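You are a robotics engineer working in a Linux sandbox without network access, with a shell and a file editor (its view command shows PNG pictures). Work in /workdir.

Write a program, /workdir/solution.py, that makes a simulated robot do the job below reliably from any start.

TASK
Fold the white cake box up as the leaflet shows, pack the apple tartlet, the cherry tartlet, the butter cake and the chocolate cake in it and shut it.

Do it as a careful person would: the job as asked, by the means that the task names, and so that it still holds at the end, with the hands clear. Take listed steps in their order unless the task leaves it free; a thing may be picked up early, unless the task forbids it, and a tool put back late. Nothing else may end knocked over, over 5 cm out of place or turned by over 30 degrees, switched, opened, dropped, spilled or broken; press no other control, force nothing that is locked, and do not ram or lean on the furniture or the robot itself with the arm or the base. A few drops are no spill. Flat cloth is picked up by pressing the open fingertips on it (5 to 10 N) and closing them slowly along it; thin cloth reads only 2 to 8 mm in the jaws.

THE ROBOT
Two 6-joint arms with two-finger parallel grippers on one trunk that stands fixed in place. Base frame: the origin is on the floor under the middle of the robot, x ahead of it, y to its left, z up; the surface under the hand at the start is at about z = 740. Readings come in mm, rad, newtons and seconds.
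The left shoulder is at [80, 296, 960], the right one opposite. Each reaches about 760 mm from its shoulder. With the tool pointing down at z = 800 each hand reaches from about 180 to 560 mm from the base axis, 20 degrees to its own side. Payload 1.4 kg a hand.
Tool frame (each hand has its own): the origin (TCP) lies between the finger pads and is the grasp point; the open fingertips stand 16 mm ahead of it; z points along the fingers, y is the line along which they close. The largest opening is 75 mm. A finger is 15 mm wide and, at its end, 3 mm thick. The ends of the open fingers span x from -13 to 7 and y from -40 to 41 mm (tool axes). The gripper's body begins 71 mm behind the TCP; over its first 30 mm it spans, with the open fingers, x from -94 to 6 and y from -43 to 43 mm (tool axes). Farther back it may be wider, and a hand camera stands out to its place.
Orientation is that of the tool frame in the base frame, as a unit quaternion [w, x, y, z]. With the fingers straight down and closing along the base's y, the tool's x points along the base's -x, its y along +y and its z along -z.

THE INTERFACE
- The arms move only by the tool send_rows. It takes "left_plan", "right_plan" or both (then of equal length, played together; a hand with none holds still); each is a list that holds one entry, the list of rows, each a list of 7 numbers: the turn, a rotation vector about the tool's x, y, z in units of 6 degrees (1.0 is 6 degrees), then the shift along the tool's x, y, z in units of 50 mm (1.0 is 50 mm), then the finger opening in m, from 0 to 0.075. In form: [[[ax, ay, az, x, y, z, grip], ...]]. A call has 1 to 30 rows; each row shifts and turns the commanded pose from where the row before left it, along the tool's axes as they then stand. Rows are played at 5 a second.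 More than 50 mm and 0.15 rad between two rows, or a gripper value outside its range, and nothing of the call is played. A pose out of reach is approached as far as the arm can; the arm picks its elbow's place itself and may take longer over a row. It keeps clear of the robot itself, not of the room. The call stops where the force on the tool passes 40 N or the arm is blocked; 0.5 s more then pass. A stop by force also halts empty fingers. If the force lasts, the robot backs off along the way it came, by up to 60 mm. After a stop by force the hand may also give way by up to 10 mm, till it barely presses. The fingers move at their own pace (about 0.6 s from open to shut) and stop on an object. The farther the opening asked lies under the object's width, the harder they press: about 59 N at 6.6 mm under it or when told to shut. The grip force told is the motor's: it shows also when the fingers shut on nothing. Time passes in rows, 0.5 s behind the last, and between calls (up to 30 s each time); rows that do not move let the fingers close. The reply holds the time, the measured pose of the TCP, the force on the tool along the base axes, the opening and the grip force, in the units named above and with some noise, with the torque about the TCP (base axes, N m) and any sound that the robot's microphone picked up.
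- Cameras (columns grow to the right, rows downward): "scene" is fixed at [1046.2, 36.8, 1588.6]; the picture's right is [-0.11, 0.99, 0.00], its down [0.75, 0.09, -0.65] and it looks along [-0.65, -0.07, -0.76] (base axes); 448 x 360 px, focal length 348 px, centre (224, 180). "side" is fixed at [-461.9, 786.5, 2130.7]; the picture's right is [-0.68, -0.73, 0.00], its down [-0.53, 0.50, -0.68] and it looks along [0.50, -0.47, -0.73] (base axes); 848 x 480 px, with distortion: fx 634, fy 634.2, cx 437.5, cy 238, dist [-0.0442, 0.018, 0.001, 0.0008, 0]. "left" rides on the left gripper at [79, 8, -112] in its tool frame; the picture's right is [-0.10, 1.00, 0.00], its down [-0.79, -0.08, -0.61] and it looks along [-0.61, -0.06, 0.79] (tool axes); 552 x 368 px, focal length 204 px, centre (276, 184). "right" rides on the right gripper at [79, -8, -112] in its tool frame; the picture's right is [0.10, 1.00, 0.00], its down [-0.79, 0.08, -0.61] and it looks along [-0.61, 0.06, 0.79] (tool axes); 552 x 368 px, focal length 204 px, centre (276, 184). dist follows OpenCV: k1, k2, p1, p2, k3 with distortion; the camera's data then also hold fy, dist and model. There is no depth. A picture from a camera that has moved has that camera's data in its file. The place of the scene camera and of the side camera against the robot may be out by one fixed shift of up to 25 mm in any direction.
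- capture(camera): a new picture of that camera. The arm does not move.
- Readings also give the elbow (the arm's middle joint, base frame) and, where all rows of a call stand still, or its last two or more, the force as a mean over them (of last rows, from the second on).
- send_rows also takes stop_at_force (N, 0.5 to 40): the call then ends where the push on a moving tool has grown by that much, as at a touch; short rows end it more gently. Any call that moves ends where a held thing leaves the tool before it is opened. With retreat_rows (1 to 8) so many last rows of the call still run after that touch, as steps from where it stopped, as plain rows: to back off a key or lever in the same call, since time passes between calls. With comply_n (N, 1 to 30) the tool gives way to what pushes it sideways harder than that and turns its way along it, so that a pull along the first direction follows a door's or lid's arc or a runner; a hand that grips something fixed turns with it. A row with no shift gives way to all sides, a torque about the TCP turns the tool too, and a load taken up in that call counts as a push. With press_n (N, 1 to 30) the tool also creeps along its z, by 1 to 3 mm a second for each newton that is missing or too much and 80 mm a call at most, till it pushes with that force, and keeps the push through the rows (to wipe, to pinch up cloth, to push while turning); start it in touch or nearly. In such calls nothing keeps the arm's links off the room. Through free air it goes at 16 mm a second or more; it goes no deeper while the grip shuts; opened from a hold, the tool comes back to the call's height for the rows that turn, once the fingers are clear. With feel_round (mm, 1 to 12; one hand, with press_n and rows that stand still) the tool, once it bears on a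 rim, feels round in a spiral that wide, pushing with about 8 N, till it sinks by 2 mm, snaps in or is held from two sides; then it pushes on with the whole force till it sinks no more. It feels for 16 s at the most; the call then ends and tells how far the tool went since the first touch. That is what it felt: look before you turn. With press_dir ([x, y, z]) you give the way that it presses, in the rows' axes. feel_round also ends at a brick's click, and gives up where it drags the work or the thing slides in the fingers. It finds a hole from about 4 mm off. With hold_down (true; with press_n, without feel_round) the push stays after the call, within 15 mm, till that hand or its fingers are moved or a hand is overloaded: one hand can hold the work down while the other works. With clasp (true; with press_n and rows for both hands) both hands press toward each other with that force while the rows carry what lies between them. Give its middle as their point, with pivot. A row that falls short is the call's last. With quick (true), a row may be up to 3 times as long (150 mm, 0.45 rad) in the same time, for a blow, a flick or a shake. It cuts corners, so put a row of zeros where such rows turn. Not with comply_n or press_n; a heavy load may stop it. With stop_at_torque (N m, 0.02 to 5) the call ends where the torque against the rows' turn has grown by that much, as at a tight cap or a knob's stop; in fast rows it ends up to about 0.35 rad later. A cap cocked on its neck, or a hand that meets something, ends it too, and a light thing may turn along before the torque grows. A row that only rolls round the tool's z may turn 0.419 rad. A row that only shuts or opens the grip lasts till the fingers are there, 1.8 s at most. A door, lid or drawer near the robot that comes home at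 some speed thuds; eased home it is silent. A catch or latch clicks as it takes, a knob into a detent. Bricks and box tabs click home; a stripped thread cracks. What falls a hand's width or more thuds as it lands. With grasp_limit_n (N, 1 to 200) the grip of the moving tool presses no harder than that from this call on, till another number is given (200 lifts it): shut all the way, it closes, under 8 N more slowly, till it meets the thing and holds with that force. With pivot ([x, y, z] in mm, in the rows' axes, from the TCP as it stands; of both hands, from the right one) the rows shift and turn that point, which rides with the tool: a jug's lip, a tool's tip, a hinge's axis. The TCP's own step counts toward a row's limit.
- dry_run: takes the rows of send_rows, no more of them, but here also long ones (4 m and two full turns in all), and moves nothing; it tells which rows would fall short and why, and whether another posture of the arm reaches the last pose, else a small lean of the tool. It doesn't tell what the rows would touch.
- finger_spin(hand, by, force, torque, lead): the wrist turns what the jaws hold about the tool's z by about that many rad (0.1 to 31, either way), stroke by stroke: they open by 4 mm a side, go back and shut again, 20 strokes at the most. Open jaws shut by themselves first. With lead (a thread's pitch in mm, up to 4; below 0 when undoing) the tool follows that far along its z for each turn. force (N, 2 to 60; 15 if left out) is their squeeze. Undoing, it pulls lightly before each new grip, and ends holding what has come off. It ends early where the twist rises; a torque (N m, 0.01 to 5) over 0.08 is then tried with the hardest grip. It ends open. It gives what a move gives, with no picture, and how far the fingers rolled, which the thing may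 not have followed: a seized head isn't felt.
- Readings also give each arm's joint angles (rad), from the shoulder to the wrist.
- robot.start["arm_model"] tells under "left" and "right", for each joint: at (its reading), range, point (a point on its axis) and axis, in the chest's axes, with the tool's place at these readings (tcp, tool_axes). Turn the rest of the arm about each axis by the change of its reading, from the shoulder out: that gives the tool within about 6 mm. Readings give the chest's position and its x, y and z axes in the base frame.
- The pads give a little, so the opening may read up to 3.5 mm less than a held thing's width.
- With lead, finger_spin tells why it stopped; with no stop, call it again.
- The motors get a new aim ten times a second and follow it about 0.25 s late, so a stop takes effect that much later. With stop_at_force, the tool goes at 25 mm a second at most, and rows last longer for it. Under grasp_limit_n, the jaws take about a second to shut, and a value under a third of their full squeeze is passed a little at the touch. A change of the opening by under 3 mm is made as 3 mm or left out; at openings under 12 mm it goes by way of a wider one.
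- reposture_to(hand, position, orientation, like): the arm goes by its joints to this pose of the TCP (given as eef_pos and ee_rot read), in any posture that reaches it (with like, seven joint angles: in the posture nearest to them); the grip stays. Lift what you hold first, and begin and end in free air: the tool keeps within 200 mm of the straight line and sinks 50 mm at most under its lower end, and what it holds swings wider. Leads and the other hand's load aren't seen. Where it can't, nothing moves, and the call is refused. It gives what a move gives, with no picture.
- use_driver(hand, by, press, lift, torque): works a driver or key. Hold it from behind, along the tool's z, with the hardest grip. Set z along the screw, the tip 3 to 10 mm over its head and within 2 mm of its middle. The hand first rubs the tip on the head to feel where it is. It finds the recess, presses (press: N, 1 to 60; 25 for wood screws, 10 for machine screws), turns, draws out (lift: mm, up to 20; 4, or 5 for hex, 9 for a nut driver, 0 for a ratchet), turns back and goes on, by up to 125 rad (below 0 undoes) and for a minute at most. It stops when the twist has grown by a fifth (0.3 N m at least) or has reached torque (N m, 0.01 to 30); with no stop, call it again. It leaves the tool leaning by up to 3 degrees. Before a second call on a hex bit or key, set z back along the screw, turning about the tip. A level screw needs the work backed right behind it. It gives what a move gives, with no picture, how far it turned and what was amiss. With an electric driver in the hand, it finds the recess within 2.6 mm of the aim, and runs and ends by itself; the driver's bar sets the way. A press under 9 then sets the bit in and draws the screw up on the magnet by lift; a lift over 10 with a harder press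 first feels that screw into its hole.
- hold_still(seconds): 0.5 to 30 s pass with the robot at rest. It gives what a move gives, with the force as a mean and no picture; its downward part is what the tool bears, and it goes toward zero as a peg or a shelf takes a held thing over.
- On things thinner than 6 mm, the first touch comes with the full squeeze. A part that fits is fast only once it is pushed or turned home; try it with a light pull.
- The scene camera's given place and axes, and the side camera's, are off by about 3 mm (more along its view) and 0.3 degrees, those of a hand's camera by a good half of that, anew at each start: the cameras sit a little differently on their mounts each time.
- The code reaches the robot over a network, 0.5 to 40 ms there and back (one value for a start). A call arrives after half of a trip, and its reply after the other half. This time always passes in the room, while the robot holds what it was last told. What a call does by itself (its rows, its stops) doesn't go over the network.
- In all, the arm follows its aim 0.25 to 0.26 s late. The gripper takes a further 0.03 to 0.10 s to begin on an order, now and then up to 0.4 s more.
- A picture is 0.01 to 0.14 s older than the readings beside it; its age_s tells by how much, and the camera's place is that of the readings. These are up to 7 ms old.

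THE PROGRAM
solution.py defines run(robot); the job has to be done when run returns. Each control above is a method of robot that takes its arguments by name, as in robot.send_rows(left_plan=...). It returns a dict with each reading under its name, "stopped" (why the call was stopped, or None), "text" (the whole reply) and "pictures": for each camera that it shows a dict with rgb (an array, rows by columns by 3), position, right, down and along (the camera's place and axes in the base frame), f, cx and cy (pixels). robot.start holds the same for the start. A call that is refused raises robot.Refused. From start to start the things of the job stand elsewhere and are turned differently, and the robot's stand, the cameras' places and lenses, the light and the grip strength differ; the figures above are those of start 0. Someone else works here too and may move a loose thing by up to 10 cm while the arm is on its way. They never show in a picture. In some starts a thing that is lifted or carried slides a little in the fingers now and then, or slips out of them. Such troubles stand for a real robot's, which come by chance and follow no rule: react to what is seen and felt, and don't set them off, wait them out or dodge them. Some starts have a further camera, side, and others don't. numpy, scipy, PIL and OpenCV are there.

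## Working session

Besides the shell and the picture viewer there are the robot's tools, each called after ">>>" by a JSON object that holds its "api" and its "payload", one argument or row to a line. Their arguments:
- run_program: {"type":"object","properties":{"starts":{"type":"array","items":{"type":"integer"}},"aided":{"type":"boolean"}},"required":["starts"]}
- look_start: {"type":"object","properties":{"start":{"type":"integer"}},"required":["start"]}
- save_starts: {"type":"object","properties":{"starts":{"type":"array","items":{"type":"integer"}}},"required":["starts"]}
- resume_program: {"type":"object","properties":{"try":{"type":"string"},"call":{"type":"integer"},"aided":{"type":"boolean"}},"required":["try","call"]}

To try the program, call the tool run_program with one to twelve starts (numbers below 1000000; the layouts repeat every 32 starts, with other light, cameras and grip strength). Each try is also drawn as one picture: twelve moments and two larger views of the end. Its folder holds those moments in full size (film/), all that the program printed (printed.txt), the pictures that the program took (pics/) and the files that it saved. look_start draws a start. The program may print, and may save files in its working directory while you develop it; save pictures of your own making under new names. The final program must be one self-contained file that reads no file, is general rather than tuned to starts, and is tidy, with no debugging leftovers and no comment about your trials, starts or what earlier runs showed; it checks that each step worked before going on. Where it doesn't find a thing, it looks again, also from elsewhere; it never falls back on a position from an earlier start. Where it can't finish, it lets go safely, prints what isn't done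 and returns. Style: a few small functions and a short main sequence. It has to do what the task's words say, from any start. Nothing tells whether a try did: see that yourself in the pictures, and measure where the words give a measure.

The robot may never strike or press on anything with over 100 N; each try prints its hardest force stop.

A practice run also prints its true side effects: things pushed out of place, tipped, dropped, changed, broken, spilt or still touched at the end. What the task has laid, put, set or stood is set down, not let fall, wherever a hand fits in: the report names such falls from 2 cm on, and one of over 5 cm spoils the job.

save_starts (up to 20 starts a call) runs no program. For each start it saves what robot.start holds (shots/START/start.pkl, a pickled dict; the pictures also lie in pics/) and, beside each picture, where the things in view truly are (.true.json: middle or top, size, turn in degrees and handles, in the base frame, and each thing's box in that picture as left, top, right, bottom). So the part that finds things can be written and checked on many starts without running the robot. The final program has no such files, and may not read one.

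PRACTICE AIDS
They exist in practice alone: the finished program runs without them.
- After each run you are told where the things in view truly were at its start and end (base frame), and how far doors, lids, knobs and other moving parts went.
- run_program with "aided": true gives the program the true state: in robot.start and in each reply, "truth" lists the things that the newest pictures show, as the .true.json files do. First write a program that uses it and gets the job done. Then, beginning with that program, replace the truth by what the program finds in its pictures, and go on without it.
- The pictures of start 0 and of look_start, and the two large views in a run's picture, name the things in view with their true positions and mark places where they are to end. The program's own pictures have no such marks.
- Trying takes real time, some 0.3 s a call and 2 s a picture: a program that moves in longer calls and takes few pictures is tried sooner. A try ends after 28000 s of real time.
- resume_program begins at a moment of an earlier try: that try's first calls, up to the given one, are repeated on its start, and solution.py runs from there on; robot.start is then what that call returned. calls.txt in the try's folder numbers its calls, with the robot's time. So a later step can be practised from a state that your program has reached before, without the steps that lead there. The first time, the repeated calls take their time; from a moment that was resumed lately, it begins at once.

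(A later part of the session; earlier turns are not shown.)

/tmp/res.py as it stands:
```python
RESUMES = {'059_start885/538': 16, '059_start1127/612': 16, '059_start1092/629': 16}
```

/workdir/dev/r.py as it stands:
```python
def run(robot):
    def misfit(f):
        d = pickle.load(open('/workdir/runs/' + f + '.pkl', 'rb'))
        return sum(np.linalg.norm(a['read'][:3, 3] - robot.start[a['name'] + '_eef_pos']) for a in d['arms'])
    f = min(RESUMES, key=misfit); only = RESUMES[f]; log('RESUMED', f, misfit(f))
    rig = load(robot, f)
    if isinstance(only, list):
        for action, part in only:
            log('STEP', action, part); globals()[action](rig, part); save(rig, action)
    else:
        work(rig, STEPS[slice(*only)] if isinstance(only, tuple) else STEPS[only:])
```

```bash
cd /workdir; sed -n 152,200p runs/073_start1602/log.txt | cut -c1-330; echo ------; sed -n 117,162p runs/073_start1748/log.txt | cut -c1-330
```

```text
STEP tip_forward front 652.0
SAVED 285 at call 285
plan tip the box onto the front ('left', np.float64(0.0)) ('right', np.float64(5.1))
  look288 142 164 200 [ 2.7  0.5  1.9  0.3  0.2 -0.4] ls:89~2/84 
  look292 21 25 172 none
 295 pinched off [ 1.9  4.2 -3. ] [0.6 0.1 1.1] F [1.  0.3 0.3] w 8.6 55.2 oF [-0.8 -0.6 19.4] | [351.   0. 742. -11.   0.] lbe=172.0 lfe=91.8 ls=89.2 rbe=91.7 rfe=91.4 rs=83.9
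 297 tipped off [2.4 5.  4.2] [ 0.4 -0.8  0.8] F [-1.5  3.6 -1.6] w 8.6 55.3 oF [-0.1 -1.1 20. ] | [346. -22. 797. -11.  46.] fro=43.5 lbe=172.0 lfe=91.0 ls=88.7 rbe=91.7 rfe=90.7 rs=83.9 top=2.5
 304 down off [-1.7  1.6 -1.6] [0.3 0.3 0.2] F [-1.8 -0.5  0.6] w 33.5 0.1 oF [-0.7  0.8 -1.3] | [338.  -2. 742. -14.   0.] fro=21.5 lbe=114.7 lfe=90.9 ls=78.7 rfe=90.6 rs=83.9
  inspect left 55.9
  look308 41 47 78 [ 9.6  1.9  6.6  0.2  3.4 -1.4] ls:89~2/79 fro:23~1/22 
STEP close_front tabs 702.8
SAVED 308 at call 308
plan roll the front wall over ('right', 0.0) ('left', np.float64(1.0))
  look310 54 61 259 [-0.7  2.6  1.9  0.2 -0.5  1.1] ls:89~2/79 lbe:92~2/104 
  look314 78 81 194 [-0.2  1.9  1.3 -0.  -0.1 -0.1] ls:89~2/79 lbe:92~2/104 
 315 behind off [-2.8 -5.7 -1.5] [-0.5  0.5 -0.3] F [-0.1 -0.3  1.6] w 12.0 0.0 oF [ 0.3  0.2 17.9] | [338.  -2. 741. -14.   0.] fro=21.5 lbe=103.5 lfe=90.9 ls=78.7 rbe=91.6 rfe=90.6 rs=83.9
 318 rolled off [3.3 0.5 4.2] [ 0.6 -0.6 -0.4] F [ 1.   1.9 10.5] w 48.6 0.6 oF [ 0.2 -1.9 18.2] | [339.  -2. 741. -14.   0.] fro=90.8 inn=18.1 lbe=103.4 lfe=105.7 ls=91.7 rbe=91.6 rfe=105.7 rs=91.7 top=85.5
STOP stopped in row 15 (right hand): the force on the tool passed its limit at 167 N (the readings are from after the stop); the commanded pose is now the measured one
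TROUBLE an arm was stopped
RESYNC left [ -7.    3.9   3.6  -7.6 -14.4  -6.6]
  look327 182 195 340 [ 2.8  1.7  2.1  0.2  0.1 -0. ] lbe:92~2/103 fro:45~1/42 top:31~6/42 inn:25~5/18 
  look329 65 82 95 [ 3.8 -2.3 -3.2  0.1 -0.4  0.4] top:30~6/42 inn:25~5/18 
  look333 95 102 267 [-3.3  1.9  2.3 -0.   0.4 -0.3] lbe:92~2/103 fro:45~3/42 top:37~6/42 inn:25~6/18 
  look335 118 129 133 [-1.3  0.9  0.5 -0.  -0.4  0.3] lbe:92~2/103 fro:45~3/0 top:37~6/42 inn:25~6/18 
survey [343.4  -0.6 -13.4] [342.  -5. 742. -14.   0.] low 2 tall 1
STEP close_front tabs 779.6
SAVED 337 at call 337
plan roll the front wall over ('right', 0.0) ('left', np.float64(1.0))
  look339 52 58 271 [ 1.9  0.9  0.5 -0.2  0.2 -0. ] lbe:92~2/103 fro:45~3/42 top:37~6/0 inn:25~6/18 
RESYNC right [ 0.1 -0.5  1.6 -1.   0.3  0.3]
  look344 135 145 346 [ 0.6  0.6  0.4 -0.  -0.2 -0.1] lbe:92~2/103 fro:43~1/42 top:38~3/42 inn:23~4/18 
 345 behind off [-1.8 -0.2 -2.1] [-0.  -0.1 -0.1] F [-0.4 -1.4  0.5] w 12.0 0.1 oF [ 1.6 -0.6 17.5] | [342.  -5. 741. -14.   0.] fro=42.2 inn=18.4 lbe=103.2 lfe=89.2 ls=83.7 rbe=91.7 rfe=89.2 rs=81.9 top=42.2
 348 rolled off [ -1.5 -27.6 -11.9] [-6.6 -0.2  0.6] F [-0.2 -1.5  0.6] w 47.6 0.0 oF [ 0.9  0.6 16.8] | [342.  -5. 741. -14.   0.] fro=39.7 inn=21.4 lbe=103.2 lfe=89.2 ls=83.7 rbe=91.7 rfe=89.2 rs=81.9 top=49.6
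 350 down off [ 6.1 -4.5  0.5] [-1.7 -1.5 -0.1] F [-0.2 -3.2  4.4] w 36.1 3.8 oF [ 1.4 -0.4 17.9] | [342.  -5. 741. -14.   0.] fro=81.0 inn=18.5 lbe=103.2 lfe=89.2 ls=83.7 rbe=91.7 rfe=89.2 rs=81.9 top=42.5
 352 squeezed off [7.9 4.6 3.2] [ 0.1 -1.5  0.1] F [ 0.4 -0.4  2.3] w 32.8 53.7 oF [ 2.4  1.  17.2] | [342.  -5. 741. -14.   0.] fro=78.6 inn=31.7 lbe=103.2 lfe=89.2 ls=83.7 rbe=91.7 rfe=89.2 rs=81.9 top=27.3
 354 down off [ 7.8 -5.7  0.1] [-1.9 -1.2  0. ] F [-0.5 -3.9  9. ] w 35.9 1.3 oF [ 0.2  0.1 17.4] | [342.  -5. 741. -14.   0.] fro=79.9 inn=21.7 lbe=103.2 lfe=89.2 ls=83.7 rbe=91.7 rfe=89.2 rs=81.9 top=40.9
 356 squeezed off [8.6 6.3 3.7] [ 0.7 -1.4  0.2] F [ 0.8 -0.1  0.7] w 32.8 54.7 oF [ 0.8 -0.2 17.1] | [342.  -5. 741. -14.   0.] fro=79.1 inn=29.9 lbe=103.2 lfe=89.2 ls=83.7 rbe=91.7 rfe=89.2 rs=81.9 top=27.7
 358 down off [ 8.9 -5.9 -0.3] [-2.  -1.3 -0. ] F [-1.6 -4.9 13.2] w 35.9 0.0 oF [-0.3  0.2 17.7] | [342.  -5. 741. -14.   0.] fro=79.9 inn=21.5 lbe=103.2 lfe=89.2 ls=83.7 rbe=91.7 rfe=89.2 rs=81.9 top=41.0
 360 squeezed off [9.2 6.4 3.6] [ 0.5 -1.4  0.3] F [ 1.1 -1.1  0.5] w 32.8 54.5 oF [ 0.9  0.8 16.6] | [342.  -5. 741. -14.   0.] fro=79.3 inn=30.9 lbe=103.2 lfe=89.2 ls=83.7 rbe=91.7 rfe=89.2 rs=81.9 top=26.8
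TROUBLE the inner wall does not go down
RESYNC right [ 0.7  0.4 -0.3 -0.5 -0.6  0.7]
  look367 233 244 346 [-1.7 -0.5 -1.3 -0.   0.1 -0.1] rs:84~1/79 lbe:92~2/103 fro:49~2/51 top:42~3/46 inn:27~3/21 
  look369 69 82 107 [ 1.  -1.3 -1.4  0.  -0.2  0.1] top:42~3/46 inn:27~3/21 
  look373 90 102 247 [0.7 1.1 1.2 0.  0.  0. ] rs:84~1/79 lbe:92~2/103 fro:47~3/51 top:41~6/46 inn:27~6/21 
  look375 108 113 132 [-0.8  0.4  0.9 -0.  -0.1  0.1] lbe:92~2/103 fro:47~3/0 top:41~6/46 inn:27~6/21 
survey [342.5   0.6 -13.4] [342.  -3. 742. -14.   0.] low 2 tall 1
STEP close_front tabs 867.9
SAVED 377 at call 377
plan roll the front wall over ('right', 3.8) ('left', np.float64(8.4))
------
STEP tip_forward front 528.5
SAVED 224 at call 224
plan move [400.   1. -81.] [420.   0. -50.]
  look226 187 216 285 [ 4.   1.5  0.2 -0.  -0.5  0.5] lbe:92~4/89 
 229 pinched off [ 0.2 -1.3 -0.9] [-0.2 -0.1  0.6] F [-0.  -0.7  0.3] w 2.2 50.1 oF [-0.1  1.1 -0.7] | [402.  -4. 742. -80.   0.] lbe=88.8 lfe=91.4 ls=81.9 rbe=88.5 rfe=88.6 rs=86.3
  look232 197 235 286 [ 5.9  1.4  1.1  0.1 -1.   0.5] lbe:91~3/89 
 233 moved off [-0.3 -0.1 -1.5] [ 0.2 -0.4  0.4] F [ 0.7  1.9 -0.4] w 34.1 0.0 oF [0.4 1.4 0.5] | [421.  -1. 742. -50.   0.] lbe=88.8 lfe=91.4 ls=81.9 rbe=88.5 rfe=88.6 rs=84.4
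plan tip the box onto the front ('left', np.float64(0.0)) ('right', np.float64(1.5))
  look235 129 146 153 [ 0.6  2.   0.6  0.1 -0.  -0.3] lbe:91~3/0 
  look239 143 171 355 [-1.6  1.   0.9 -0.1 -0.2  0. ] lbe:91~3/89 
 242 pinched off [ 0.7 -3.   2.8] [-0.5 -0.3  0.1] F [0.5 0.1 1.3] w 2.2 49.9 oF [-0.4 -1.1 22. ] | [421.  -2. 742. -50.   0.] lbe=88.8 lfe=91.4 ls=84.2 rbe=88.5 rfe=88.6 rs=84.3
 244 tipped off [ 1.  -2.9  1.5] [-0.8 -0.5 -0.5] F [-1.4  1.1 -2.8] w 2.2 49.8 oF [ 0.1 -2.1 24.8] | [405. -16. 797. -50.  46.] fro=41.8 lbe=88.8 lfe=90.6 ls=83.7 rbe=88.5 rfe=87.9 rs=84.2 top=3.9
 251 down off [ 0.  -2.7  2.4] [-0.3  0.  -0.3] F [ 0.9 -0.1 -1.8] w 34.1 0.0 oF [-0.6 -0.7 -0.7] | [420.  -3. 742. -50.   0.] fro=20.7 lbe=88.8 lfe=90.6 ls=82.0 rbe=88.5 rfe=87.9 rs=84.2
  inspect left 47.9
  look254 68 101 120 none
  inspect right 46.2
  look258 63 72 312 [-3.  -1.9 -1.3  0.   0.1 -0.1] lbe:91~3/0 fro:20~1/21 
STEP close_front tabs 596.8
SAVED 258 at call 258
plan roll the front wall over ('right', 3.8) ('left', np.float64(6.0))
  look262 64 77 184 [-3.   0.6 -0.9  0.2  0.2 -0.1] lbe:91~3/89 
  look266 88 105 118 [ 1.6  0.4 -0.7 -0.  -0.1  0.2] rs:88~1/84 lbe:91~3/89 
 267 behind off [-0.3 -2.2 -3.2] [-0.1 -0.1  0. ] F [ 1.   0.6 -1.1] w 12.0 0.0 oF [ 0.2  2.1 17.6] | [420.  -3. 741. -50.   0.] fro=20.7 lbe=88.8 lfe=90.6 ls=81.9 rbe=88.5 rfe=87.9 rs=84.2
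 270 rolled off [0.9 2.  8.5] [ 0.7 -0.4 -0.2] F [ 0.5  1.5 11.3] w 49.0 0.8 oF [-0.1  0.9 17.3] | [420.  -3. 741. -50.   0.] fro=91.3 inn=45.4 lbe=88.8 lfe=105.3 ls=85.3 rbe=88.5 rfe=105.2 rs=85.3 top=53.2
 272 down off [-0.2 -0.5 -2.4] [ 0.1 -0.3 -0.4] F [ 0.  -1.5  5.4] w 36.5 2.3 oF [-0.1  1.4 17.5] | [420.  -3. 741. -50.   0.] fro=90.3 inn=48.5 lbe=88.8 lfe=91.7 ls=90.3 rbe=88.5 rfe=91.6 rs=90.3 top=97.1
 274 squeezed off [ 0.4  0.4 -1. ] [ 0.1 -0.6 -0.1] F [ 1.4 -0.2 -0.7] w 8.6 34.8 oF [ 0.6  0.9 16.4] | [421.  -3. 741. -50.   0.] fro=90.1 inn=111.3 lbe=88.8 lfe=89.7 ls=88.3 rbe=88.5 rfe=89.7 rs=88.3 top=68.7
SHORT row 3 (row 3: the arm would meet the other arm; short by 15.0 mm
TROUBLE an arm was stopped
SHORT row 1 (row 1: the arm would meet the other arm; short by 16.0 mm
  look285 2 6 349 none
  look285 5 10 74 none
  look285 3 3 341 none
  look287 1 3 273 none
  look287 26 30 97 none
  look287 8 26 85 none
  look289 0 0 200 none
  look289 0 0 200 none
  look289 0 0 15 none
  look291 2 8 385 none
  look291 27 59 119 none
  look291 6 6 397 none
  look293 0 0 187 none
  look293 0 0 18 none
  look293 0 0 40 none
TROUBLE the box is not to be seen
  look298 2 3 335 none
```

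```bash
cd /workdir; sed -n 312,326p runs/073_start1602/calls.txt | cut -c1-300; ls runs/073_start1602/ runs/073_start1602/film | tr '\n' ' '; cat src/dbg.py
```

```text
312 712.4 s send_rows
313 716.4 s send_rows
314 716.4 s capture
315 716.5 s capture
316 723.1 s send_rows
317 728.8 s send_rows
318 728.9 s capture
319 732.4 s send_rows
320 733.9 s send_rows
321 735.4 s send_rows
322 742.0 s send_rows
323 742.7 s send_rows
324 747.5 s send_rows
325 748.4 s send_rows
326 754.8 s send_rows
runs/073_start1602/: 026.pkl 047.pkl 078.pkl 096.pkl 144.pkl 169.pkl 194.pkl 215.pkl 246.pkl 265.pkl 285.pkl 308.pkl 337.pkl 377.pkl 437.pkl 466.pkl 486.pkl 506.pkl 534.pkl 561.pkl 611.pkl 707.pkl cake614.pkl cake617.pkl cake620.pkl cake624.pkl cake644.pkl cake665.pkl cake682.pkl cake701.pkl cake704.pkl cake707.pkl calls.txt film film.png log.txt look005.pkl look008.pkl look011.pkl look014.pkl look018.pkl look020.pkl look022.pkl look024.pkl look030.pkl look034.pkl look047.pkl look049.pkl look058.pkl look061.pkl look065.pkl look078.pkl look080.pkl look084.pkl look096.pkl look101.pkl look105.pkl look122.pkl look124.pkl look126.pkl look132.pkl look135.pkl look140.pkl look142.pkl look146.pkl look151.pkl look169.pkl look173.pkl look177.pkl look194.pkl look199.pkl look203.pkl look215.pkl look219.pkl look225.pkl look228.pkl look233.pkl look246.pkl look249.pkl look253.pkl look265.pkl look268.pkl look272.pkl look285.pkl look288.pkl look292.pkl look308.pkl look310.pkl look314.pkl look327.pkl look329.pkl look333.pkl look335.pkl look339.pkl look344.pkl look367.pkl look369.pkl look373.pkl look375.pkl look379.pkl look384.pkl look418.pkl look420.pkl look425.pkl look427.pkl look431.pkl look437.pkl look439.pkl look445.pkl look450.pkl look454.pkl look466.pkl look469.pkl look473.pkl look486.pkl look488.pkl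 look493.pkl look506.pkl look511.pkl look516.pkl look534.pkl look537.pkl look541.pkl look559.pkl look561.pkl look565.pkl look571.pkl look574.pkl look600.pkl look602.pkl look607.pkl look609.pkl look634.pkl look654.pkl look674.pkl look691.pkl look709.pkl look715.pkl look718.pkl look734.pkl look736.pkl look763.pkl look766.pkl look779.pkl look781.pkl look786.pkl look788.pkl pics printed.txt solution.py views026.pkl views144.pkl views337.pkl views377.pkl views429.pkl views611.pkl views790.pkl  runs/073_start1602/film: 00_0s.png 01_58s.png 02_101s.png 03_176s.png 04_259s.png 05_408s.png 06_576s.png 07_851s.png 08_998s.png 09_1237s.png 10_1450s.png 11_1728s.png import pickle
np.set_printoptions(precision=1, suppress=True, linewidth=190)
def log(*a):
    print(*[round(float(v), 1) if isinstance(v, (float, np.floating)) else v for v in a], file=open('log.txt', 'a'))
NAMES = {'front wall': 'front', 'wall top': 'top', 'inner wall': 'inner', 'back wall': 'back', 'lid flap': 'flap', 'right lid wing': 'right wing', 'left lid wing': 'left wing'}
def true_angles(tr):
    return {NAMES.get(t['name'][15:], t['name'][15:]): t['now'] for t in tr or [] if 'now' in t}
def true_box(tr):
    for t in tr or []:
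        if t['name'] == 'white cake box': return np.array([*t['centre'], t['yaw'], t['tilt']])
def short(k): return ''.join(w[0] for w in k.split()) + ('' if ' ' in k else k[1:3])
def brief(a):
    return ' '.join(short(k) + f'={v:.1f}' for k, v in sorted(a.items()) if abs(v) > 1.6)
def record(rig, view, C, S, free, fit):
    n = rig.robot.calls
    pickle.dump(dict(pic=view.pic, C=C, S=S, free=free, angles=dict(rig.angles), truth=rig.truth, place=rig.place.copy(), pose=view.pose), open(f'look{n:03d}.pkl', 'wb'))
    ta = true_angles(rig.truth)
    log(f'  look{n}', *getattr(view, 'stats', ()), *((fit[0], ' '.join(f"{short(k)}:{fit[2][k]:.0f}~{fit[3][k]:.0f}/{ta.get(k, 0):.0f}" for k in free if free[k] > 2.4 or abs(fit[2][k] - ta.get(k, fit[2][k])) > 4), 'BELIED' * int(view.belies(nudge(C, fit[0]), fit[2]))) if fit else ['none']))
def truth_now(rig, cam):
    rig.truth = rig.robot.capture(camera=cam).get('truth')
def peek(rig, tag, arm, cam=None):
    truth_now(rig, cam or arm.name); B = inv(rig.box)
    a, c = apply(B @ arm.true(), TIP), apply(B @ arm.true(arm.aim), TIP)
    log(f' {rig.robot.calls}', tag, 'off', a - c, np.degrees(rotvec((B @ arm.true())[:3, :3] @ (B @ arm.true(arm.aim))[:3, :3].T)), 'F', B[:3, :3] @ arm.force, 'w', arm.width, rig.reply[arm.name + '_grip_force'], 'oF', B[:3, :3] @ rig.other(arm).force,
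        '|', true_box(rig.truth), brief(true_angles(rig.truth)), *rig.robot.heard); rig.robot.heard.clear()
def save(rig, name):
    d = {k: v for k, v in rig.__dict__.items() if k not in ('robot', 'reply', 'view', 'last', 'eyes')}
    d['arms'] = [a.__dict__ for a in rig.arms]; d['holder'] = rig.holder and rig.holder.name
    d['calls'] = rig.robot.calls
    pickle.dump(d, open(name + '.pkl', 'wb'))
    log('SAVED', name, 'at call', rig.robot.calls)
class Count:
    def __init__(self, robot, n=0):
        self.r, self.calls, self.start, self.Refused = robot, n, robot.start, robot.Refused
        self.heard = []
    def __getattr__(self, k):
        def f(**kw):
            self.calls += 1
            r = getattr(self.r, k)(**kw)
            self.heard += [f'{key}={v}' for key, v in r.items() if not key.startswith(('left', 'right', 'chest')) and key not in ('t', 'text', 'pictures', 'truth', 'stops so far', 'stopped') and v and not key.startswith('stopped')]
            return r
        return f
def load(robot, f):
    d = pickle.load(open('/workdir/runs/' + f + '.pkl', 'rb'))
    rig = Rig.__new__(Rig)
    rig.__dict__.update(d)
    rig.robot = robot and Count(robot, d['calls'])
    rig.arms = []
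    for a in d['arms']:
        arm = Arm.__new__(Arm); arm.load = NO_LOAD; arm.__dict__.update(a); rig.arms.append(arm)
    rig.holder = {a.name: a for a in rig.arms}.get(d['holder'])
    rig.__dict__.setdefault('tall', []); rig.__dict__.setdefault('low', list(d.get('things', {}).values())); rig.__dict__.setdefault('table', None)
    for k, v in dict(doubt={}, tries=0, lost=False).items(): rig.__dict__.setdefault(k, v)
    start = pickle.load(open('/workdir/shots/0/start.pkl', 'rb')); rig.eyes = {}
    for arm in rig.arms:
        arm.__dict__.setdefault('beyond', arm.aim); rig.eyes[arm] = rig.view(Arm(start, arm.name), start)
    rig.reply = robot and robot.start; rig.__dict__.setdefault('force', 0)
    return rig
def true_things(rig, start):
    import json, glob
    th = {t['name']: t for f in glob.glob(f'/workdir/shots/{start % 32}/pics/*.true.json') for t in json.load(open(f))['things']}
    rig.place = np.array([*th['white cake box']['centre'][:2], th['white cake box']['yaw']])
    for pair in (('apple tartlet', 'cherry tartlet'), ('butter cake', 'chocolate cake')):
        a, b = (np.array(th[n]['centre'][:2]) for n in pair)
        rig.low.append(block(on_table(*(a + b) / 2, np.degrees(np.arctan2(*(b - a)[::-1]))), (-88, -48, 0), (88, 48, 28)))
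def cheat(rig, cam='scene'):
    truth_now(rig, cam); a = true_angles(rig.truth); rig.angles.update(a); log('  cheat', true_box(rig.truth), brief(a))

def begin(robot):
    """A rig placed by the true positions of the layout that the start's truth matches."""
    import json, glob
    rig = Rig(Count(robot))
    tb = true_box(robot.start['truth'])
    def dist(n):
        for f in glob.glob(f'/workdir/shots/{n}/pics/*.true.json'):
            b = true_box(json.load(open(f))['things'])
            if b is not None: return np.abs(b - tb).sum()
    rig.layout = min(range(32), key=dist)
    true_things(rig, rig.layout)
    return rig
def why(rig, option, others=()):
    arm, out = option[0], {}
    for i, (T, width, scene, *_) in enumerate(option[2]):
        q = arm.joints(T); fingers, hand, links, hull = arm.balls(q, width, T); body = np.r_[hand, links]; things = [*STAND, *rig.tall, *rig.low]
        sl = np.degrees(np.r_[np.minimum(q - arm.range[:, 0], arm.range[:, 1] - q), q[2] - 0.45])
        parts = {f'J{sl.argmin() + 1}': 2.5 * sl.min(), 'body-things': room(body, [TOP, *things]) - 5, 'body-box': room(body, scene[0]) - 5, 'fing-things': room(fingers, things) - 3, 'fing-box': 4 * room(fingers, scene[1]),
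                 'fing-table': 4 * (min(fingers[:, 2] - fingers[:, 3]) - TABLE + 7), 'self': apart(body[:len(HAND)], body[len(HAND) + 4:]) + 10, 'stand': room(hull, STAND) - 10}
        if len(others): parts.update({'other': apart(hull, others) - 15})
        for k, v in parts.items():
            if v < out.get(k, (20,))[0]: out[k] = round(v), i
    return out
def whynot(rig, options, others=(), n=6):
    rows = [(o, why(rig, o, others)) for o in options]
    rows.sort(key=lambda r: -min([v[0] for v in r[1].values()], default=20))
    for o, w in rows[:n]: print(o[0].name, round(o[1], 1), w)
    return [r[0] for r in rows]
def note_views(rig, views):
    pickle.dump(dict(views=[(v.pic, v.pose) for v in views], place=rig.place, angles=rig.angles), open(f'views{rig.robot.calls:03d}.pkl', 'wb'))
    log('survey', rig.place, true_box(rig.truth), 'low', len(rig.low), 'tall', len(rig.tall))
def true_cakes(rig):
    B = inv(on_table(*true_box(rig.truth)[[0, 1, 3]])) if true_box(rig.truth) is not None else np.eye(4)
    return [(t['name'][:4], apply(B, t['centre']).round(), t.get('tilt')) for t in rig.truth or [] if t['name'].endswith(('tartlet', 'cake'))]
def note_cake(rig, view, top):
    pickle.dump(dict(pic=view.pic, pose=view.pose, truth=rig.truth, top=top), open(f'cake{rig.robot.calls:03d}.pkl', 'wb'))

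def harmless(f):
    def g(*a, **k):
        try: return f(*a, **k)
        except Exception as e: log('DEBUG ERROR', f.__name__, repr(e))
    return g
record, peek, save, note_views, true_cakes, note_cake = map(harmless, (record, peek, save, note_views, true_cakes, note_cake))
```

```bash
cd /workdir; sed -n 268,290p runs/073_start1748/calls.txt | tr '\n' ';'; echo; cat tools/r.sh; cat tools/b2.sh; cat dev/main.py; ls runs/073_start1748/pics | tr '\n' ' ' | cut -c1-1500; cat tools/dry.py
```

```text
268 626.9 s send_rows;269 632.6 s send_rows;270 632.6 s capture;271 636.2 s send_rows;272 636.2 s capture;273 639.1 s send_rows;274 639.1 s capture;275 639.9 s send_rows;276 641.0 s send_rows;277 642.2 s send_rows;278 644.0 s send_rows;279 650.5 s send_rows;280 651.6 s send_rows;281 658.1 s send_rows;282 659.7 s send_rows;283 666.2 s send_rows;284 668.1 s send_rows;285 668.2 s capture;286 672.7 s send_rows;287 672.8 s capture;288 678.7 s send_rows;289 678.7 s capture;290 685.5 s send_rows;
#!/bin/bash
# r.sh "{'059_start885/538': 16, '059_start1059/085': (1, 4)}"
cd /workdir; echo "RESUMES = $1" > /tmp/res.py; tools/b2.sh /tmp/res.py dev/r.py
#!/bin/bash
cd /workdir; cat src/[a-k]_*.py src/dbg.py "$@" > solution.py; python3 -c "import solution"
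def run(robot):
    work(Rig(Count(robot)), STEPS)
000_left.json 000_left.png 000_right.json 000_right.png 000_scene.json 000_scene.png 000_side.json 000_side.png 007_right.json 007_right.png 010_right.json 010_right.png 012_right.json 012_right.png 015_right.json 015_right.png 017_right.json 017_right.png 020_left.json 020_left.png 022_left.json 022_left.png 025_left.json 025_left.png 028_left.json 028_left.png 030_left.json 030_left.png 034_right.json 034_right.png 040_left.json 040_left.png 043_left.json 043_left.png 046_left.json 046_left.png 051_left.json 051_left.png 055_left.json 055_left.png 057_left.json 057_left.png 063_right.json 063_right.png 066_right.json 066_right.png 069_right.json 069_right.png 073_right.json 073_right.png 078_right.json 078_right.png 084_left.json 084_left.png 089_right.json 089_right.png 092_right.json 092_right.png 099_right.json 099_right.png 105_right.json 105_right.png 109_left.json 109_left.png 114_right.json 114_right.png 119_left.json 119_left.png 122_left.json 122_left.png 129_left.json 129_left.png 135_left.json 135_left.png 139_right.json 139_right.png 146_left.json 146_left.png 150_right.json 150_right.png 154_right.json 154_right.png 157_right.json 157_right.png 164_right.json 164_right.png 165_right.json 165_right.png 170_left.json 170_left.png 174_right.json 174_right.png 177_right.json 177_right.png 180_right.json 180_right.png 186_right.json 186_right.png 187_right.json 187_right.png 192_right.json 192_right.png 196_left.json 196_left.png 199_left.json 199_left.png 202_left.
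"""Run solution.run without physics: python3 tools/dry.py [-v] [-see] layouts...   (-see: with drawn pictures and the real vision code)"""
import sys, time, pickle, json, glob, os, io, contextlib
os.environ['OMP_NUM_THREADS'] = os.environ['OPENBLAS_NUM_THREADS'] = '1'
sys.path.insert(0, '/workdir')
import numpy as np, cv2, solution as S
cv2.setNumThreads(0)
from multiprocessing import Pool
CHARTS = pickle.load(open('/workdir/shots/charts.pkl', 'rb'))
V, SEE = '-v' in sys.argv, '-see' in sys.argv
NAMES = 'apple tartlet', 'cherry tartlet', 'butter cake', 'chocolate cake'
class Fake:
    Refused = Exception
    def __init__(self, n):
        self.n, self.start = n, pickle.load(open(f'/workdir/shots/{n}/start.pkl', 'rb'))
        self.start['truth'] = [t for f in glob.glob(f'/workdir/shots/{n}/pics/*.true.json') for t in json.load(open(f))['things']]
        th = {t['name']: t for t in self.start['truth']}; b = th['white cake box']
        self.place = np.array([*b['centre'][:2], b['yaw']]); self.cakes = [np.array(th[k]['centre']) for k in NAMES]
        self.t = 0; self.pics = 0; self.held = None
    def hold_still(self, seconds): self.t += seconds; return {}
    def hear(self, *a): pass
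    def capture(self, camera):
        rig = Fake.rig; self.pics += 1
        arm = {a.name: a for a in rig.arms}.get(camera, rig.arms[0]); p = dict(self.start['pictures'][arm.name])
        mount = S.inv(S.Arm(self.start, arm.name).read) @ S.View(p).pose; C = arm.read @ mount
        p.update(position=C[:3, 3], right=C[:3, 0], down=C[:3, 1], along=C[:3, 2])
        v = S.View(p); v.pose = arm.true() @ mount; img = np.zeros_like(p['rgb']); img[:] = 105, 130, 165
        for b in CHARTS[self.n % 32][2]:
            T = S.inv(np.r_[b[:, :4], [[0, 0, 0, 1]]]); img[S.draw(v.shape, [[v.pixels(S.apply(T, (b[:, 4] - 4) * [[1, 1, -.5], [1, -1, -.5], [-1, -1, -.5], [-1, 1, -.5]]))]]) > 0] = 190, 130, 70
        img[v.silhouette(rig.box if rig.table is not None else S.on_table(*self.place), rig.angles) > 0] = 190
        for c in self.cakes:
            a = np.linspace(0, 6.28, 30); P = np.vstack([c + np.c_[25.5 * np.cos(a), 25.5 * np.sin(a), 0 * a + z] for z in (-9, 9)])
            if S.apply(S.inv(v.pose), P)[:, 2].min() > 30: cv2.fillPoly(img, [cv2.convexHull(np.int32(v.pixels(P) * 8))], (110, 45, 20), shift=3)
        p['rgb'] = img
        return {'pictures': {camera: p}}
def play(self, plans, **o):
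    r = getattr(self.robot, 'r', self.robot); Fake.rig = self
    for arm, steps in plans.items():
        for q, g, p in steps:
            if arm.slack(q) < -8: raise S.Trouble(f'out of reach {arm.name} {np.degrees(q).round()} ' + '<'.join(f.name for f in __import__('traceback').extract_stack()[::-1][2:6]))
            q = np.clip(q, *arm.range.T)
            arm.aim = arm.q = q; arm.beyond = q + arm.give(q, p); arm.grip = g; arm.width = max(g, 8 if sys._getframe(4).f_code.co_name == 'squeeze' else 2.2)
            if o.get('grasp_limit_n', 99) < 9 and g < 45 and not r.held:
                d = [np.linalg.norm(c - arm.true()[:3, 3]) for c in r.cakes]
                if min(d) < 20: r.held = arm, int(np.argmin(d)), S.apply(S.inv(arm.true()), r.cakes[int(np.argmin(d))])
            if r.held and r.held[0] is arm:
                r.cakes[r.held[1]] = S.apply(arm.true(), r.held[2]); arm.width = max(g, 50)
                if g > 52: r.held = None
        arm.read = arm.chain(arm.q)
    r.t += 0.2 * len(steps) + 0.5; self.reply = {'left_grip_force': 3, 'right_grip_force': 3}; self.clicks += 2 * (o.get('grasp_limit_n') == 12)
    return True
S.Rig.play = play
S.Rig.hear = lambda *a: None
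real_chart = S.chart
def chart(rig, views):
    if SEE: real_chart(rig, views)
    r = getattr(rig.robot, 'r', rig.robot); rig.table, tall, rig.low = CHARTS[r.n % 32]
    rig.tall = [b for b in tall if S.room(np.array([[350, 0, 800, 0]]), [b]) < 480 and -b[:, :3].T[0] @ b[:, 3] > 330]
S.chart = chart
real_inspect = S.inspect
def inspect(rig, *loose):
    a = rig.angles[loose[0]]
    rig.angles[loose[0]] = 10 if a == 5 else min(a, 96)
    if 'ear' in loose[-1]: rig.angles.update(dict.fromkeys(loose[1:], EAR))
    real_inspect(rig, *loose)
S.inspect = inspect
EAR = float(os.environ.get('EAR', -2))
if not SEE:
    class Blind: fitted = True
    S.Rig.look = lambda *a, **k: Blind
    def search(rig, arm, loose, *a): rig.doubt.update(dict.fromkeys(loose, 1)); return Blind
    S.Rig.search = search
    def survey(rig, *a):
        r = getattr(rig.robot, 'r', rig.robot); r.t += 25; r.pics += 4
        if rig.table is None: rig.place = r.place
        Fake.rig = rig; rig.reply = {}; rig.clear()
        chart(rig, []); rig.lost = False
    S.survey = survey
    def snap(rig, arm):
        r = getattr(rig.robot, 'r', rig.robot)
        class V: cakes = staticmethod(lambda p: [(1, -k, c + 9 * S.Z) for k, c in enumerate(r.cakes) if np.linalg.norm(c - p) < 100])
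        rig.last = V
        return V
    S.Rig.snap = snap
S.peek = S.cheat = S.save = S.record = S.note_views = S.note_cake = S.true_cakes = lambda *a, **k: None
def one(n):
    out = []
    S.log = lambda *a: out.append(' '.join(str(round(float(v))) if isinstance(v, (float, np.floating)) else str(v) for v in a) + f' @{time.time() - t:.0f}') if str(a[0]).startswith(('plan', 'TROUBLE')) else None
    def withdraw(rig): raise S.Trouble(out[-1][8:] + ' after ' + ' '.join(([o for o in out if o.startswith('plan')] or ['-'])[-1].split('(')[0].split()[1:]) + f' at {rig.place.round()}')
    S.withdraw = withdraw
    r = Fake(n); t = time.time(); os.chdir('/tmp'); text = io.StringIO()
    try:
        with contextlib.redirect_stdout(text): S.run(r)
        end = text.getvalue().strip().replace('\n', ' / ') or 'ok'
    except S.Trouble as e: end = 'TROUBLE ' + str(e)
    return f'{n}: {end} sim {r.t:.0f}s cpu {time.time() - t:.0f}s moves {sum(o.startswith("plan move [") for o in out)}' + (''.join('\n    ' + o for o in out) if V else '')
if __name__ == '__main__':
    ns = [int(a) for a in sys.argv[1:] if a[0] != '-'] or range(32)
    if '-p' in sys.argv:
        import cProfile, pstats, signal
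        def stop(*a): raise S.Trouble('time')
        signal.signal(signal.SIGALRM, stop); signal.alarm(150)
        cProfile.run('print(one(ns[0]))', '/tmp/prof'); pstats.Stats('/tmp/prof').sort_stats('cumtime').print_stats(38); sys.exit()
    with Pool(2) as p:
        for line in p.imap(one, ns): print(line, flush=True)
```

```bash
cd /workdir; cat src/a_geo.py src/b_box.py src/f_find.py
```

```text
import collections
import contextlib
import functools
import itertools
import re

import cv2
import numpy as np
from scipy.sparse.csgraph import dijkstra
from scipy.spatial import KDTree
from scipy.spatial.distance import cdist

# Lengths are in mm, angles in degrees (joints: rad), forces in N. Poses are 4 x 4 matrices;
# the arm's kinematics and the distances also take stacks of them.
TABLE = 740.0
X, Y, Z = EYE = np.eye(3)
DOWN = np.diag([-1.0, 1, -1])
TIP = np.array([1.0, 0, 16])


class Trouble(Exception):
    """A step did not work out."""


def rot(v):
    return cv2.Rodrigues(np.asarray(v, float))[0]


def rotvec(R):
    return cv2.Rodrigues(np.ascontiguousarray(R))[0].ravel()


def turn(axis, degrees):
    return rot(np.radians(degrees) * np.asarray(axis, float))


def pose(p, R=EYE):
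    T = np.eye(4)
    T[:3, :3], T[:3, 3] = R, p
    return T


def on_table(x, y, yaw=0):
    return pose([x, y, TABLE], turn(Z, yaw))


def swing(point, axis, degrees):
    """The motion that turns about an axis through a point."""
    R = turn(axis, degrees)
    return pose((EYE - R) @ point, R)


def inv(T):
    return pose(-T[:3, :3].T @ T[:3, 3], T[:3, :3].T)


def apply(T, points):
    return np.asarray(points) @ T[:3, :3].T + T[:3, 3]


def nudge(T, v):
    return T @ pose(v[:3], rot(np.radians(v[3:6])))


def gap(A, B):
    """The nudge that takes pose A to pose B."""
    D = inv(A) @ B
    return np.r_[D[:3, 3], np.degrees(rotvec(D[:3, :3]))]


def line(A, B, step=15.0, angle=5.0):
    d = gap(A, B)
    n = int(max(np.linalg.norm(d[:3]) / step, np.linalg.norm(d[3:]) / angle)) + 1
    return [nudge(A, d * (k + 1) / n) for k in range(n)]


def square(M):
    u, _, vt = np.linalg.svd(np.array(M, float))
    return u @ vt


def unit(v):
    return np.asarray(v, float) / np.linalg.norm(v)


def wrap(degrees):
    return (degrees + 180) % 360 - 180


def tool_at(place, R, tip=TIP):
    """The tool's pose with orientation R and its point tip at the place given."""
    return pose(np.asarray(place, float) - R @ tip, R)


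def backed(T, by):
    return T @ pose([0, 0, -by])


def block(T, low, high):
    """An obstacle: the cuboid between two corners in the frame T."""
    low, high = np.array(low, float), np.array(high, float)
    return np.c_[inv(T @ pose((low + high) / 2))[:3], (high - low) / 2]


def moved(T, balls):
    """Balls (x, y, z, radius) taken along by a pose."""
    return balls @ np.swapaxes(T * np.c_[np.ones((4, 3)), [0, 0, 0, 1]], -1, -2) + T[..., None, :, 3] * [1, 1, 1, 0]


def room(balls, blocks):
    """Least distance between balls and blocks."""
    blocks, balls = np.float32(blocks).reshape(-1, 3, 5), np.float32(balls)
    x, y, z = (np.abs(balls[..., :3] @ blocks[:, k, :3].T + blocks[:, k, 3]) - blocks[:, k, 4] for k in range(3))
    deep = np.maximum(np.maximum(x, y), z)
    far = np.sqrt(sum(np.maximum(d, 0) ** 2 for d in (x, y, z))) + np.minimum(deep, 0)
    return (far - balls[..., 3:]).min((-1, -2), initial=1e3)


def apart(balls, others):
    """Least distance between two sets of balls."""
    far = cdist(balls[..., :3].reshape(-1, 3), others[:, :3]) - others[:, 3]
    return (far.min(1, initial=1e3).reshape(balls.shape[:-1]) - balls[..., 3]).min(-1)


def screwed(twist, angles):
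    """The turns by these angles (rad) about the axis of a twist matrix."""
    angles = np.asarray(angles)[..., None, None]
    return np.eye(twist.shape[-1]) + np.sin(angles) * twist + (1 - np.cos(angles)) * (twist @ twist)
# The blank in its own frame: origin under the middle of the floor, x to the right side, y to the lid.
def mirrored(half):
    return half + [(-x, y) for x, y in half[::-1]]


def blank():
    """Each panel's parent, a point and the axis of its crease, and its outline."""
    panels = {
        'floor': (None, None, None, mirrored([(86.5, -74), (86.5, 74)])),
        'front': ('floor', -74 * Y, -X, mirrored([(86.5, -121), (86.5, -74)])),
        'top': ('front', -121 * Y, -X, mirrored([(83.5, -128), (83.5, -121)])),
        'inner': ('top', -128 * Y, -X, mirrored([(30, -171.5), (31, -174.5), (64, -174.5), (65, -171.5), (81.3, -171.5), (83.7, -128)])),
        'back': ('floor', 74 * Y, X, mirrored([(86.5, 74), (86.5, 120.7)])),
        'lid': ('back', 120.7 * Y, X, mirrored([(83, 120.7), (83, 259)])),
        'flap': ('lid', 259 * Y, X, mirrored([(77.5, 259), (66, 297.5)])),
    }
    for hand, s in SIGN.items():
        side = hand + ' side'
        for name, parent, point, axis, outline in (
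            (side, 'floor', s * 86.5 * X, -s * Y, [(86.5, -70.7), (134, -70.7), (134, 70.7), (86.5, 70.7)]),
            (hand + ' front ear', side, -70.7 * Y, -X, [(88.5, -129.5), (122, -129.5), (132, -111), (132, -70.7), (88.5, -70.7)]),
            (hand + ' back ear', side, 70.7 * Y, X, [(89, 70.7), (132, 70.7), (132, 105), (122, 124), (89, 124)]),
            (hand + ' wing', 'lid', s * 82 * X, -s * Y, [(82, 124.5), (98, 133.5), (111, 150), (121.5, 170), (121.5, 237), (82, 252)]),
        ):
            panels[name] = parent, point, axis, [(s * x, y) for x, y in outline][::s]
    return panels


SIGN = {'right': 1, 'left': -1}
OPPOSITE = {'right': 'left', 'left': 'right'}
PANELS = blank()
SIDES, WINGS = ([f'{hand} {kind}' for hand in SIGN] for kind in ('side', 'wing'))
SLOTS = [[(s * 47.5 + a, -67 + b) for a, b in ((-18.3, -2.2), (-18.3, 2.2), (18.3, 2.2), (18.3, -2.2))] for s in (1, -1)]
SKIN = 1.5
MOVES = 'dx', 'dy', 'lift', 'spin', 'roll', 'pitch'


def panel_poses(box, state):
    """A state holds the creases' angles, and how the floor is moved from its place: dx, dy, lift, spin, roll (right end up), pitch (back end up)."""
    dx, dy, lift, spin, roll, pitch = (state.get(key, 0) for key in MOVES)
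    poses = {'floor': box @ pose([dx, dy, lift + SKIN], turn(Z, spin)) @ swing(-86.5 * np.sign(roll) * X, -Y, roll) @ swing(-74 * np.sign(pitch) * Y, X, pitch)}
    for name, (parent, point, axis, _) in PANELS.items():
        if parent:
            poses[name] = poses[parent] @ swing(point, axis, state.get(name, 0))
    return poses


def sweep(*stops, step=5.0):
    """The states on the way through the stops; each stop names only what changes."""
    states = [stops[0]]
    for stop in stops[1:]:
        last = states[-1]
        change = {key: stop[key] - last.get(key, 0) for key in stop}
        n = int(max(abs(by) / (3 if key in MOVES[:3] else 1) for key, by in change.items()) / step) + 1
        states += [{**last, **{key: stop[key] - by * (n - 1 - k) / n for key, by in change.items()}} for k in range(n)]
    return states


def bricks():
    """The panels as blocks in the flat blank. A wing tapers, so it takes three."""
    for name, (_, point, _, outline) in PANELS.items():
        s = np.sign(outline[0][0])
        for corners in [[(s * 82, a), (s * x, b)] for x, a, b in ((94, 127, 250), (107, 138, 245), (121.5, 160, 240))] if 'wing' in name else [outline]:
            yield name, block(np.eye(4), [*np.min(corners, 0), -SKIN], [*np.max(corners, 0), SKIN])


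BRICK_NAMES, BRICKS = (np.array(column) for column in zip(*bricks()))


def panel_blocks(box, angles):
    poses = {name: inv(T) for name, T in panel_poses(box, angles).items()}
    return np.dstack([BRICKS[:, :, :4] @ [poses[name] for name in BRICK_NAMES], BRICKS[:, :, 4]])


def viewing(rig, arm, target, distance, yaw):
    """Ways to look at a point from that far, with the hand turned by about yaw from the way to its base."""
    sight, scene = turn(Y, -14) @ Z, rig.scene()
    for lean, more, extra in itertools.product(range(0, 51, 10), (0, -20, 20), (0, 50, 100)):
        R = arm.leaning(target, lean, yaw + more)
        yield arm, lean / 5 + abs(more) / 10 + extra / 20, [(tool_at(target, R, HAND[0, :3] + (distance + extra) * sight), 75, scene)]


def face(rig, arm, target, distance, yaw=0):
    """Turn a hand's camera on a point of the table, if there is a way."""
    best = rig.ranked(viewing(rig, arm, np.r_[target[:2], TABLE], distance, yaw), rig.body(rig.other(arm)))
    if best:
        rig.travel(arm, best[0][1][2][0][0], 75)
    return bool(best)


def sight(rig, arm, loose, earlier):
    """A view of the whole box. If the box is not found, the hand looks from other places."""
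    for shift, yaw in (((0, 0), 0), ((0, 0), 40), ((0, 160), -20), ((0, -160), 20), ((120, 0), -40)):
        view = face(rig, arm, rig.place[:2] + shift, 320, yaw) and rig.search(arm, loose, earlier)
        if view:
            return view
    raise Trouble('the box is not to be seen')


def inspect(rig, *loose):
    """Measure panels from where they stand out best against the table, till the first of them is known well. A surprise takes a second view."""
    middle, options, views = apply(rig.box, [0, np.mean([np.mean(PANELS[name][3], 0)[1] for name in loose]) / 2, 0]), [], []
    for arm, x, y in itertools.product(rig.arms, (-90, 0, 90), (-90, 0, 90)):
        eye = rig.eyes[arm]
        for _, (_, _, ((T, *_),)) in rig.ranked(viewing(rig, arm, middle + (x, y, 0), 220, 0), least=5)[:1]:
            options.append((eye.telling(rig.box, rig.angles, loose, T @ eye.mount), arm, T))
    expected, sure = rig.angles, False
    for _ in range(3):
        _, arm, T = max(options, key=lambda option: option[0])
        log('  inspect', arm.name, max(o[0] for o in options))
        rig.make_room(rig.other(arm))
        rig.travel(arm, T, 75)
        if view := rig.search(arm, loose, views, expected):
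            views, sure = [*views, view], sure or rig.doubt[loose[0]] < 2.5
        if sure and (views[1:] or abs(rig.angles[loose[0]] - expected[loose[0]]) < 13):
            break
        options = [option for option in options if np.linalg.norm((option[2] - T)[:, 3]) > 110] or options
    if not sure:
        raise Trouble(f'the {loose[0]} is not to be seen')


def chart(rig, views):
    """Map the table and what stands on it: that is wherever no view shows the table, but for the box. What is hidden now stays on the map."""
    cells = lambda points: (points[:, :2] - GRID[0, 0, :2]) / CELL
    free = sum(view.at(grown(grown(view.table, -1), 1)) for view in views) > 0.5
    free |= grown(draw(free.shape, [[cells(rings[0])] for rings in faces(rig.box, rig.angles)]), 2)
    outlines = lambda mask: [np.float32(CELL * ring[:, 0] + GRID[0, 0, :2]) for ring in cv2.findContours(np.uint8(mask), cv2.RETR_EXTERNAL, cv2.CHAIN_APPROX_SIMPLE)[0]]
    first = rig.table is None
    if first:
        rig.table = cv2.convexHull(max(outlines(grown(free, -4)), key=cv2.contourArea))[:, 0]
    taken = draw(free.shape, [[cells(rig.table)]]) & ~free
    warm = sum(view.at(view.warm) for view in views) > 0.5
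    before, rig.low = rig.low, []
    for ring in outlines(grown(grown(taken, -4), 4)):
        centre, size, yaw = cv2.minAreaRect(ring)
        if np.prod(size) < 5e4 and rig.inland(centre) > 30 and warm[draw(free.shape, [[cells(ring)]]) > 0].mean() > 0.2:
            rig.low.append(block(on_table(*centre, yaw), np.r_[size, 0] / -2 - (3, 3, 0), np.r_[size, 56] / 2 + (3, 3, 0)))
        elif first and np.prod(size) > 2e4:
            corners = cv2.approxPolyDP(ring, 12, True)[:, 0]
            walls = [block(on_table(*a, np.degrees(np.arctan2(*(b - a)[::-1]))), (0, -5, 0), (np.linalg.norm(b - a), 5, 300)) for a, b in zip(corners, np.roll(corners, -1, 0))]
            rig.tall += [wall for wall in walls if room(np.array([[350, y, TABLE, 0] for y in (-150, 0, 150)]), wall) < 450]
    hidden = np.c_[GRID[grown(taken, -2)], np.zeros(grown(taken, -2).sum())][:, None] + [0, 0, 14, 0]
    rig.low += [low for low in before if np.sum((room(hidden, low) < 0) & (room(hidden, rig.low) > 0)) * CELL ** 2 > 1.5 * low[0, 4] * low[1, 4]]


def survey(rig, loose=()):
    """Find the box and chart the table. The first time, more views also teach how the arms differ from their readings."""
    rig.clear()
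    views, loose = [], () if rig.table is None else loose
    for arm in rig.arms:
        views.append(sight(rig, arm, loose, views))
        beside = (470, -320 * SIGN[arm.name])
        for target, distance, yaw in [(rig.place, 220, 55), (rig.place, 220, -55)] * (rig.table is None) + [(beside, 340, 0)]:
            if face(rig, arm, target, distance, yaw):
                views.append(rig.snap(arm))
                rig.match(views[-1], rig.place, (0.5, 0.2), FAR if rig.table is None else NEAR)
        rig.park(arm)
        views.append(rig.snap(arm))
    chart(rig, views)
    rig.lost = False
    note_views(rig, views)


def spot_cakes(rig):
    """Look into the box and at the low things, if need be from more sides. Returns the cakes' tops: those on the left first, and there the lighter."""
    found, places = [], [np.r_[rig.place[:2], TABLE + 21]] + [np.r_[-b[:, 3] @ b[:, :2], TABLE + 26] for b in rig.low]
    elsewhere = [np.array([x, y, TABLE + 26]) for y in (330, -330) for x in (350, 550)]
    for yaw, more in ((0, []), (60, elsewhere), (-60, [])):
        for place in places + more:
            arm = rig.arms[int(place[1] > 0)]
            rig.make_room(rig.other(arm))
            if face(rig, arm, place, 250, yaw):
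                found += rig.snap(arm).cakes(place); note_cake(rig, rig.last, place)
        cakes = []
        for sure, green, top in sorted(found, key=lambda cake: -cake[0]):
            if sure > 0.43 and all(np.linalg.norm(top - other) > 42 for *_, other in cakes):
                cakes.append((top[1] < rig.place[1], -green, top))
        log('cakes seen', *[(round(float(f[0]), 2), f[2][:2].round()) for f in found])
        if len(cakes) >= 4:
            return [top for *_, top in sorted(cakes[:4], key=lambda cake: cake[:2])]
        places += [top for *_, top in cakes if cdist([top], places).min() > 70]
    raise Trouble('not all four cakes are to be seen')
```

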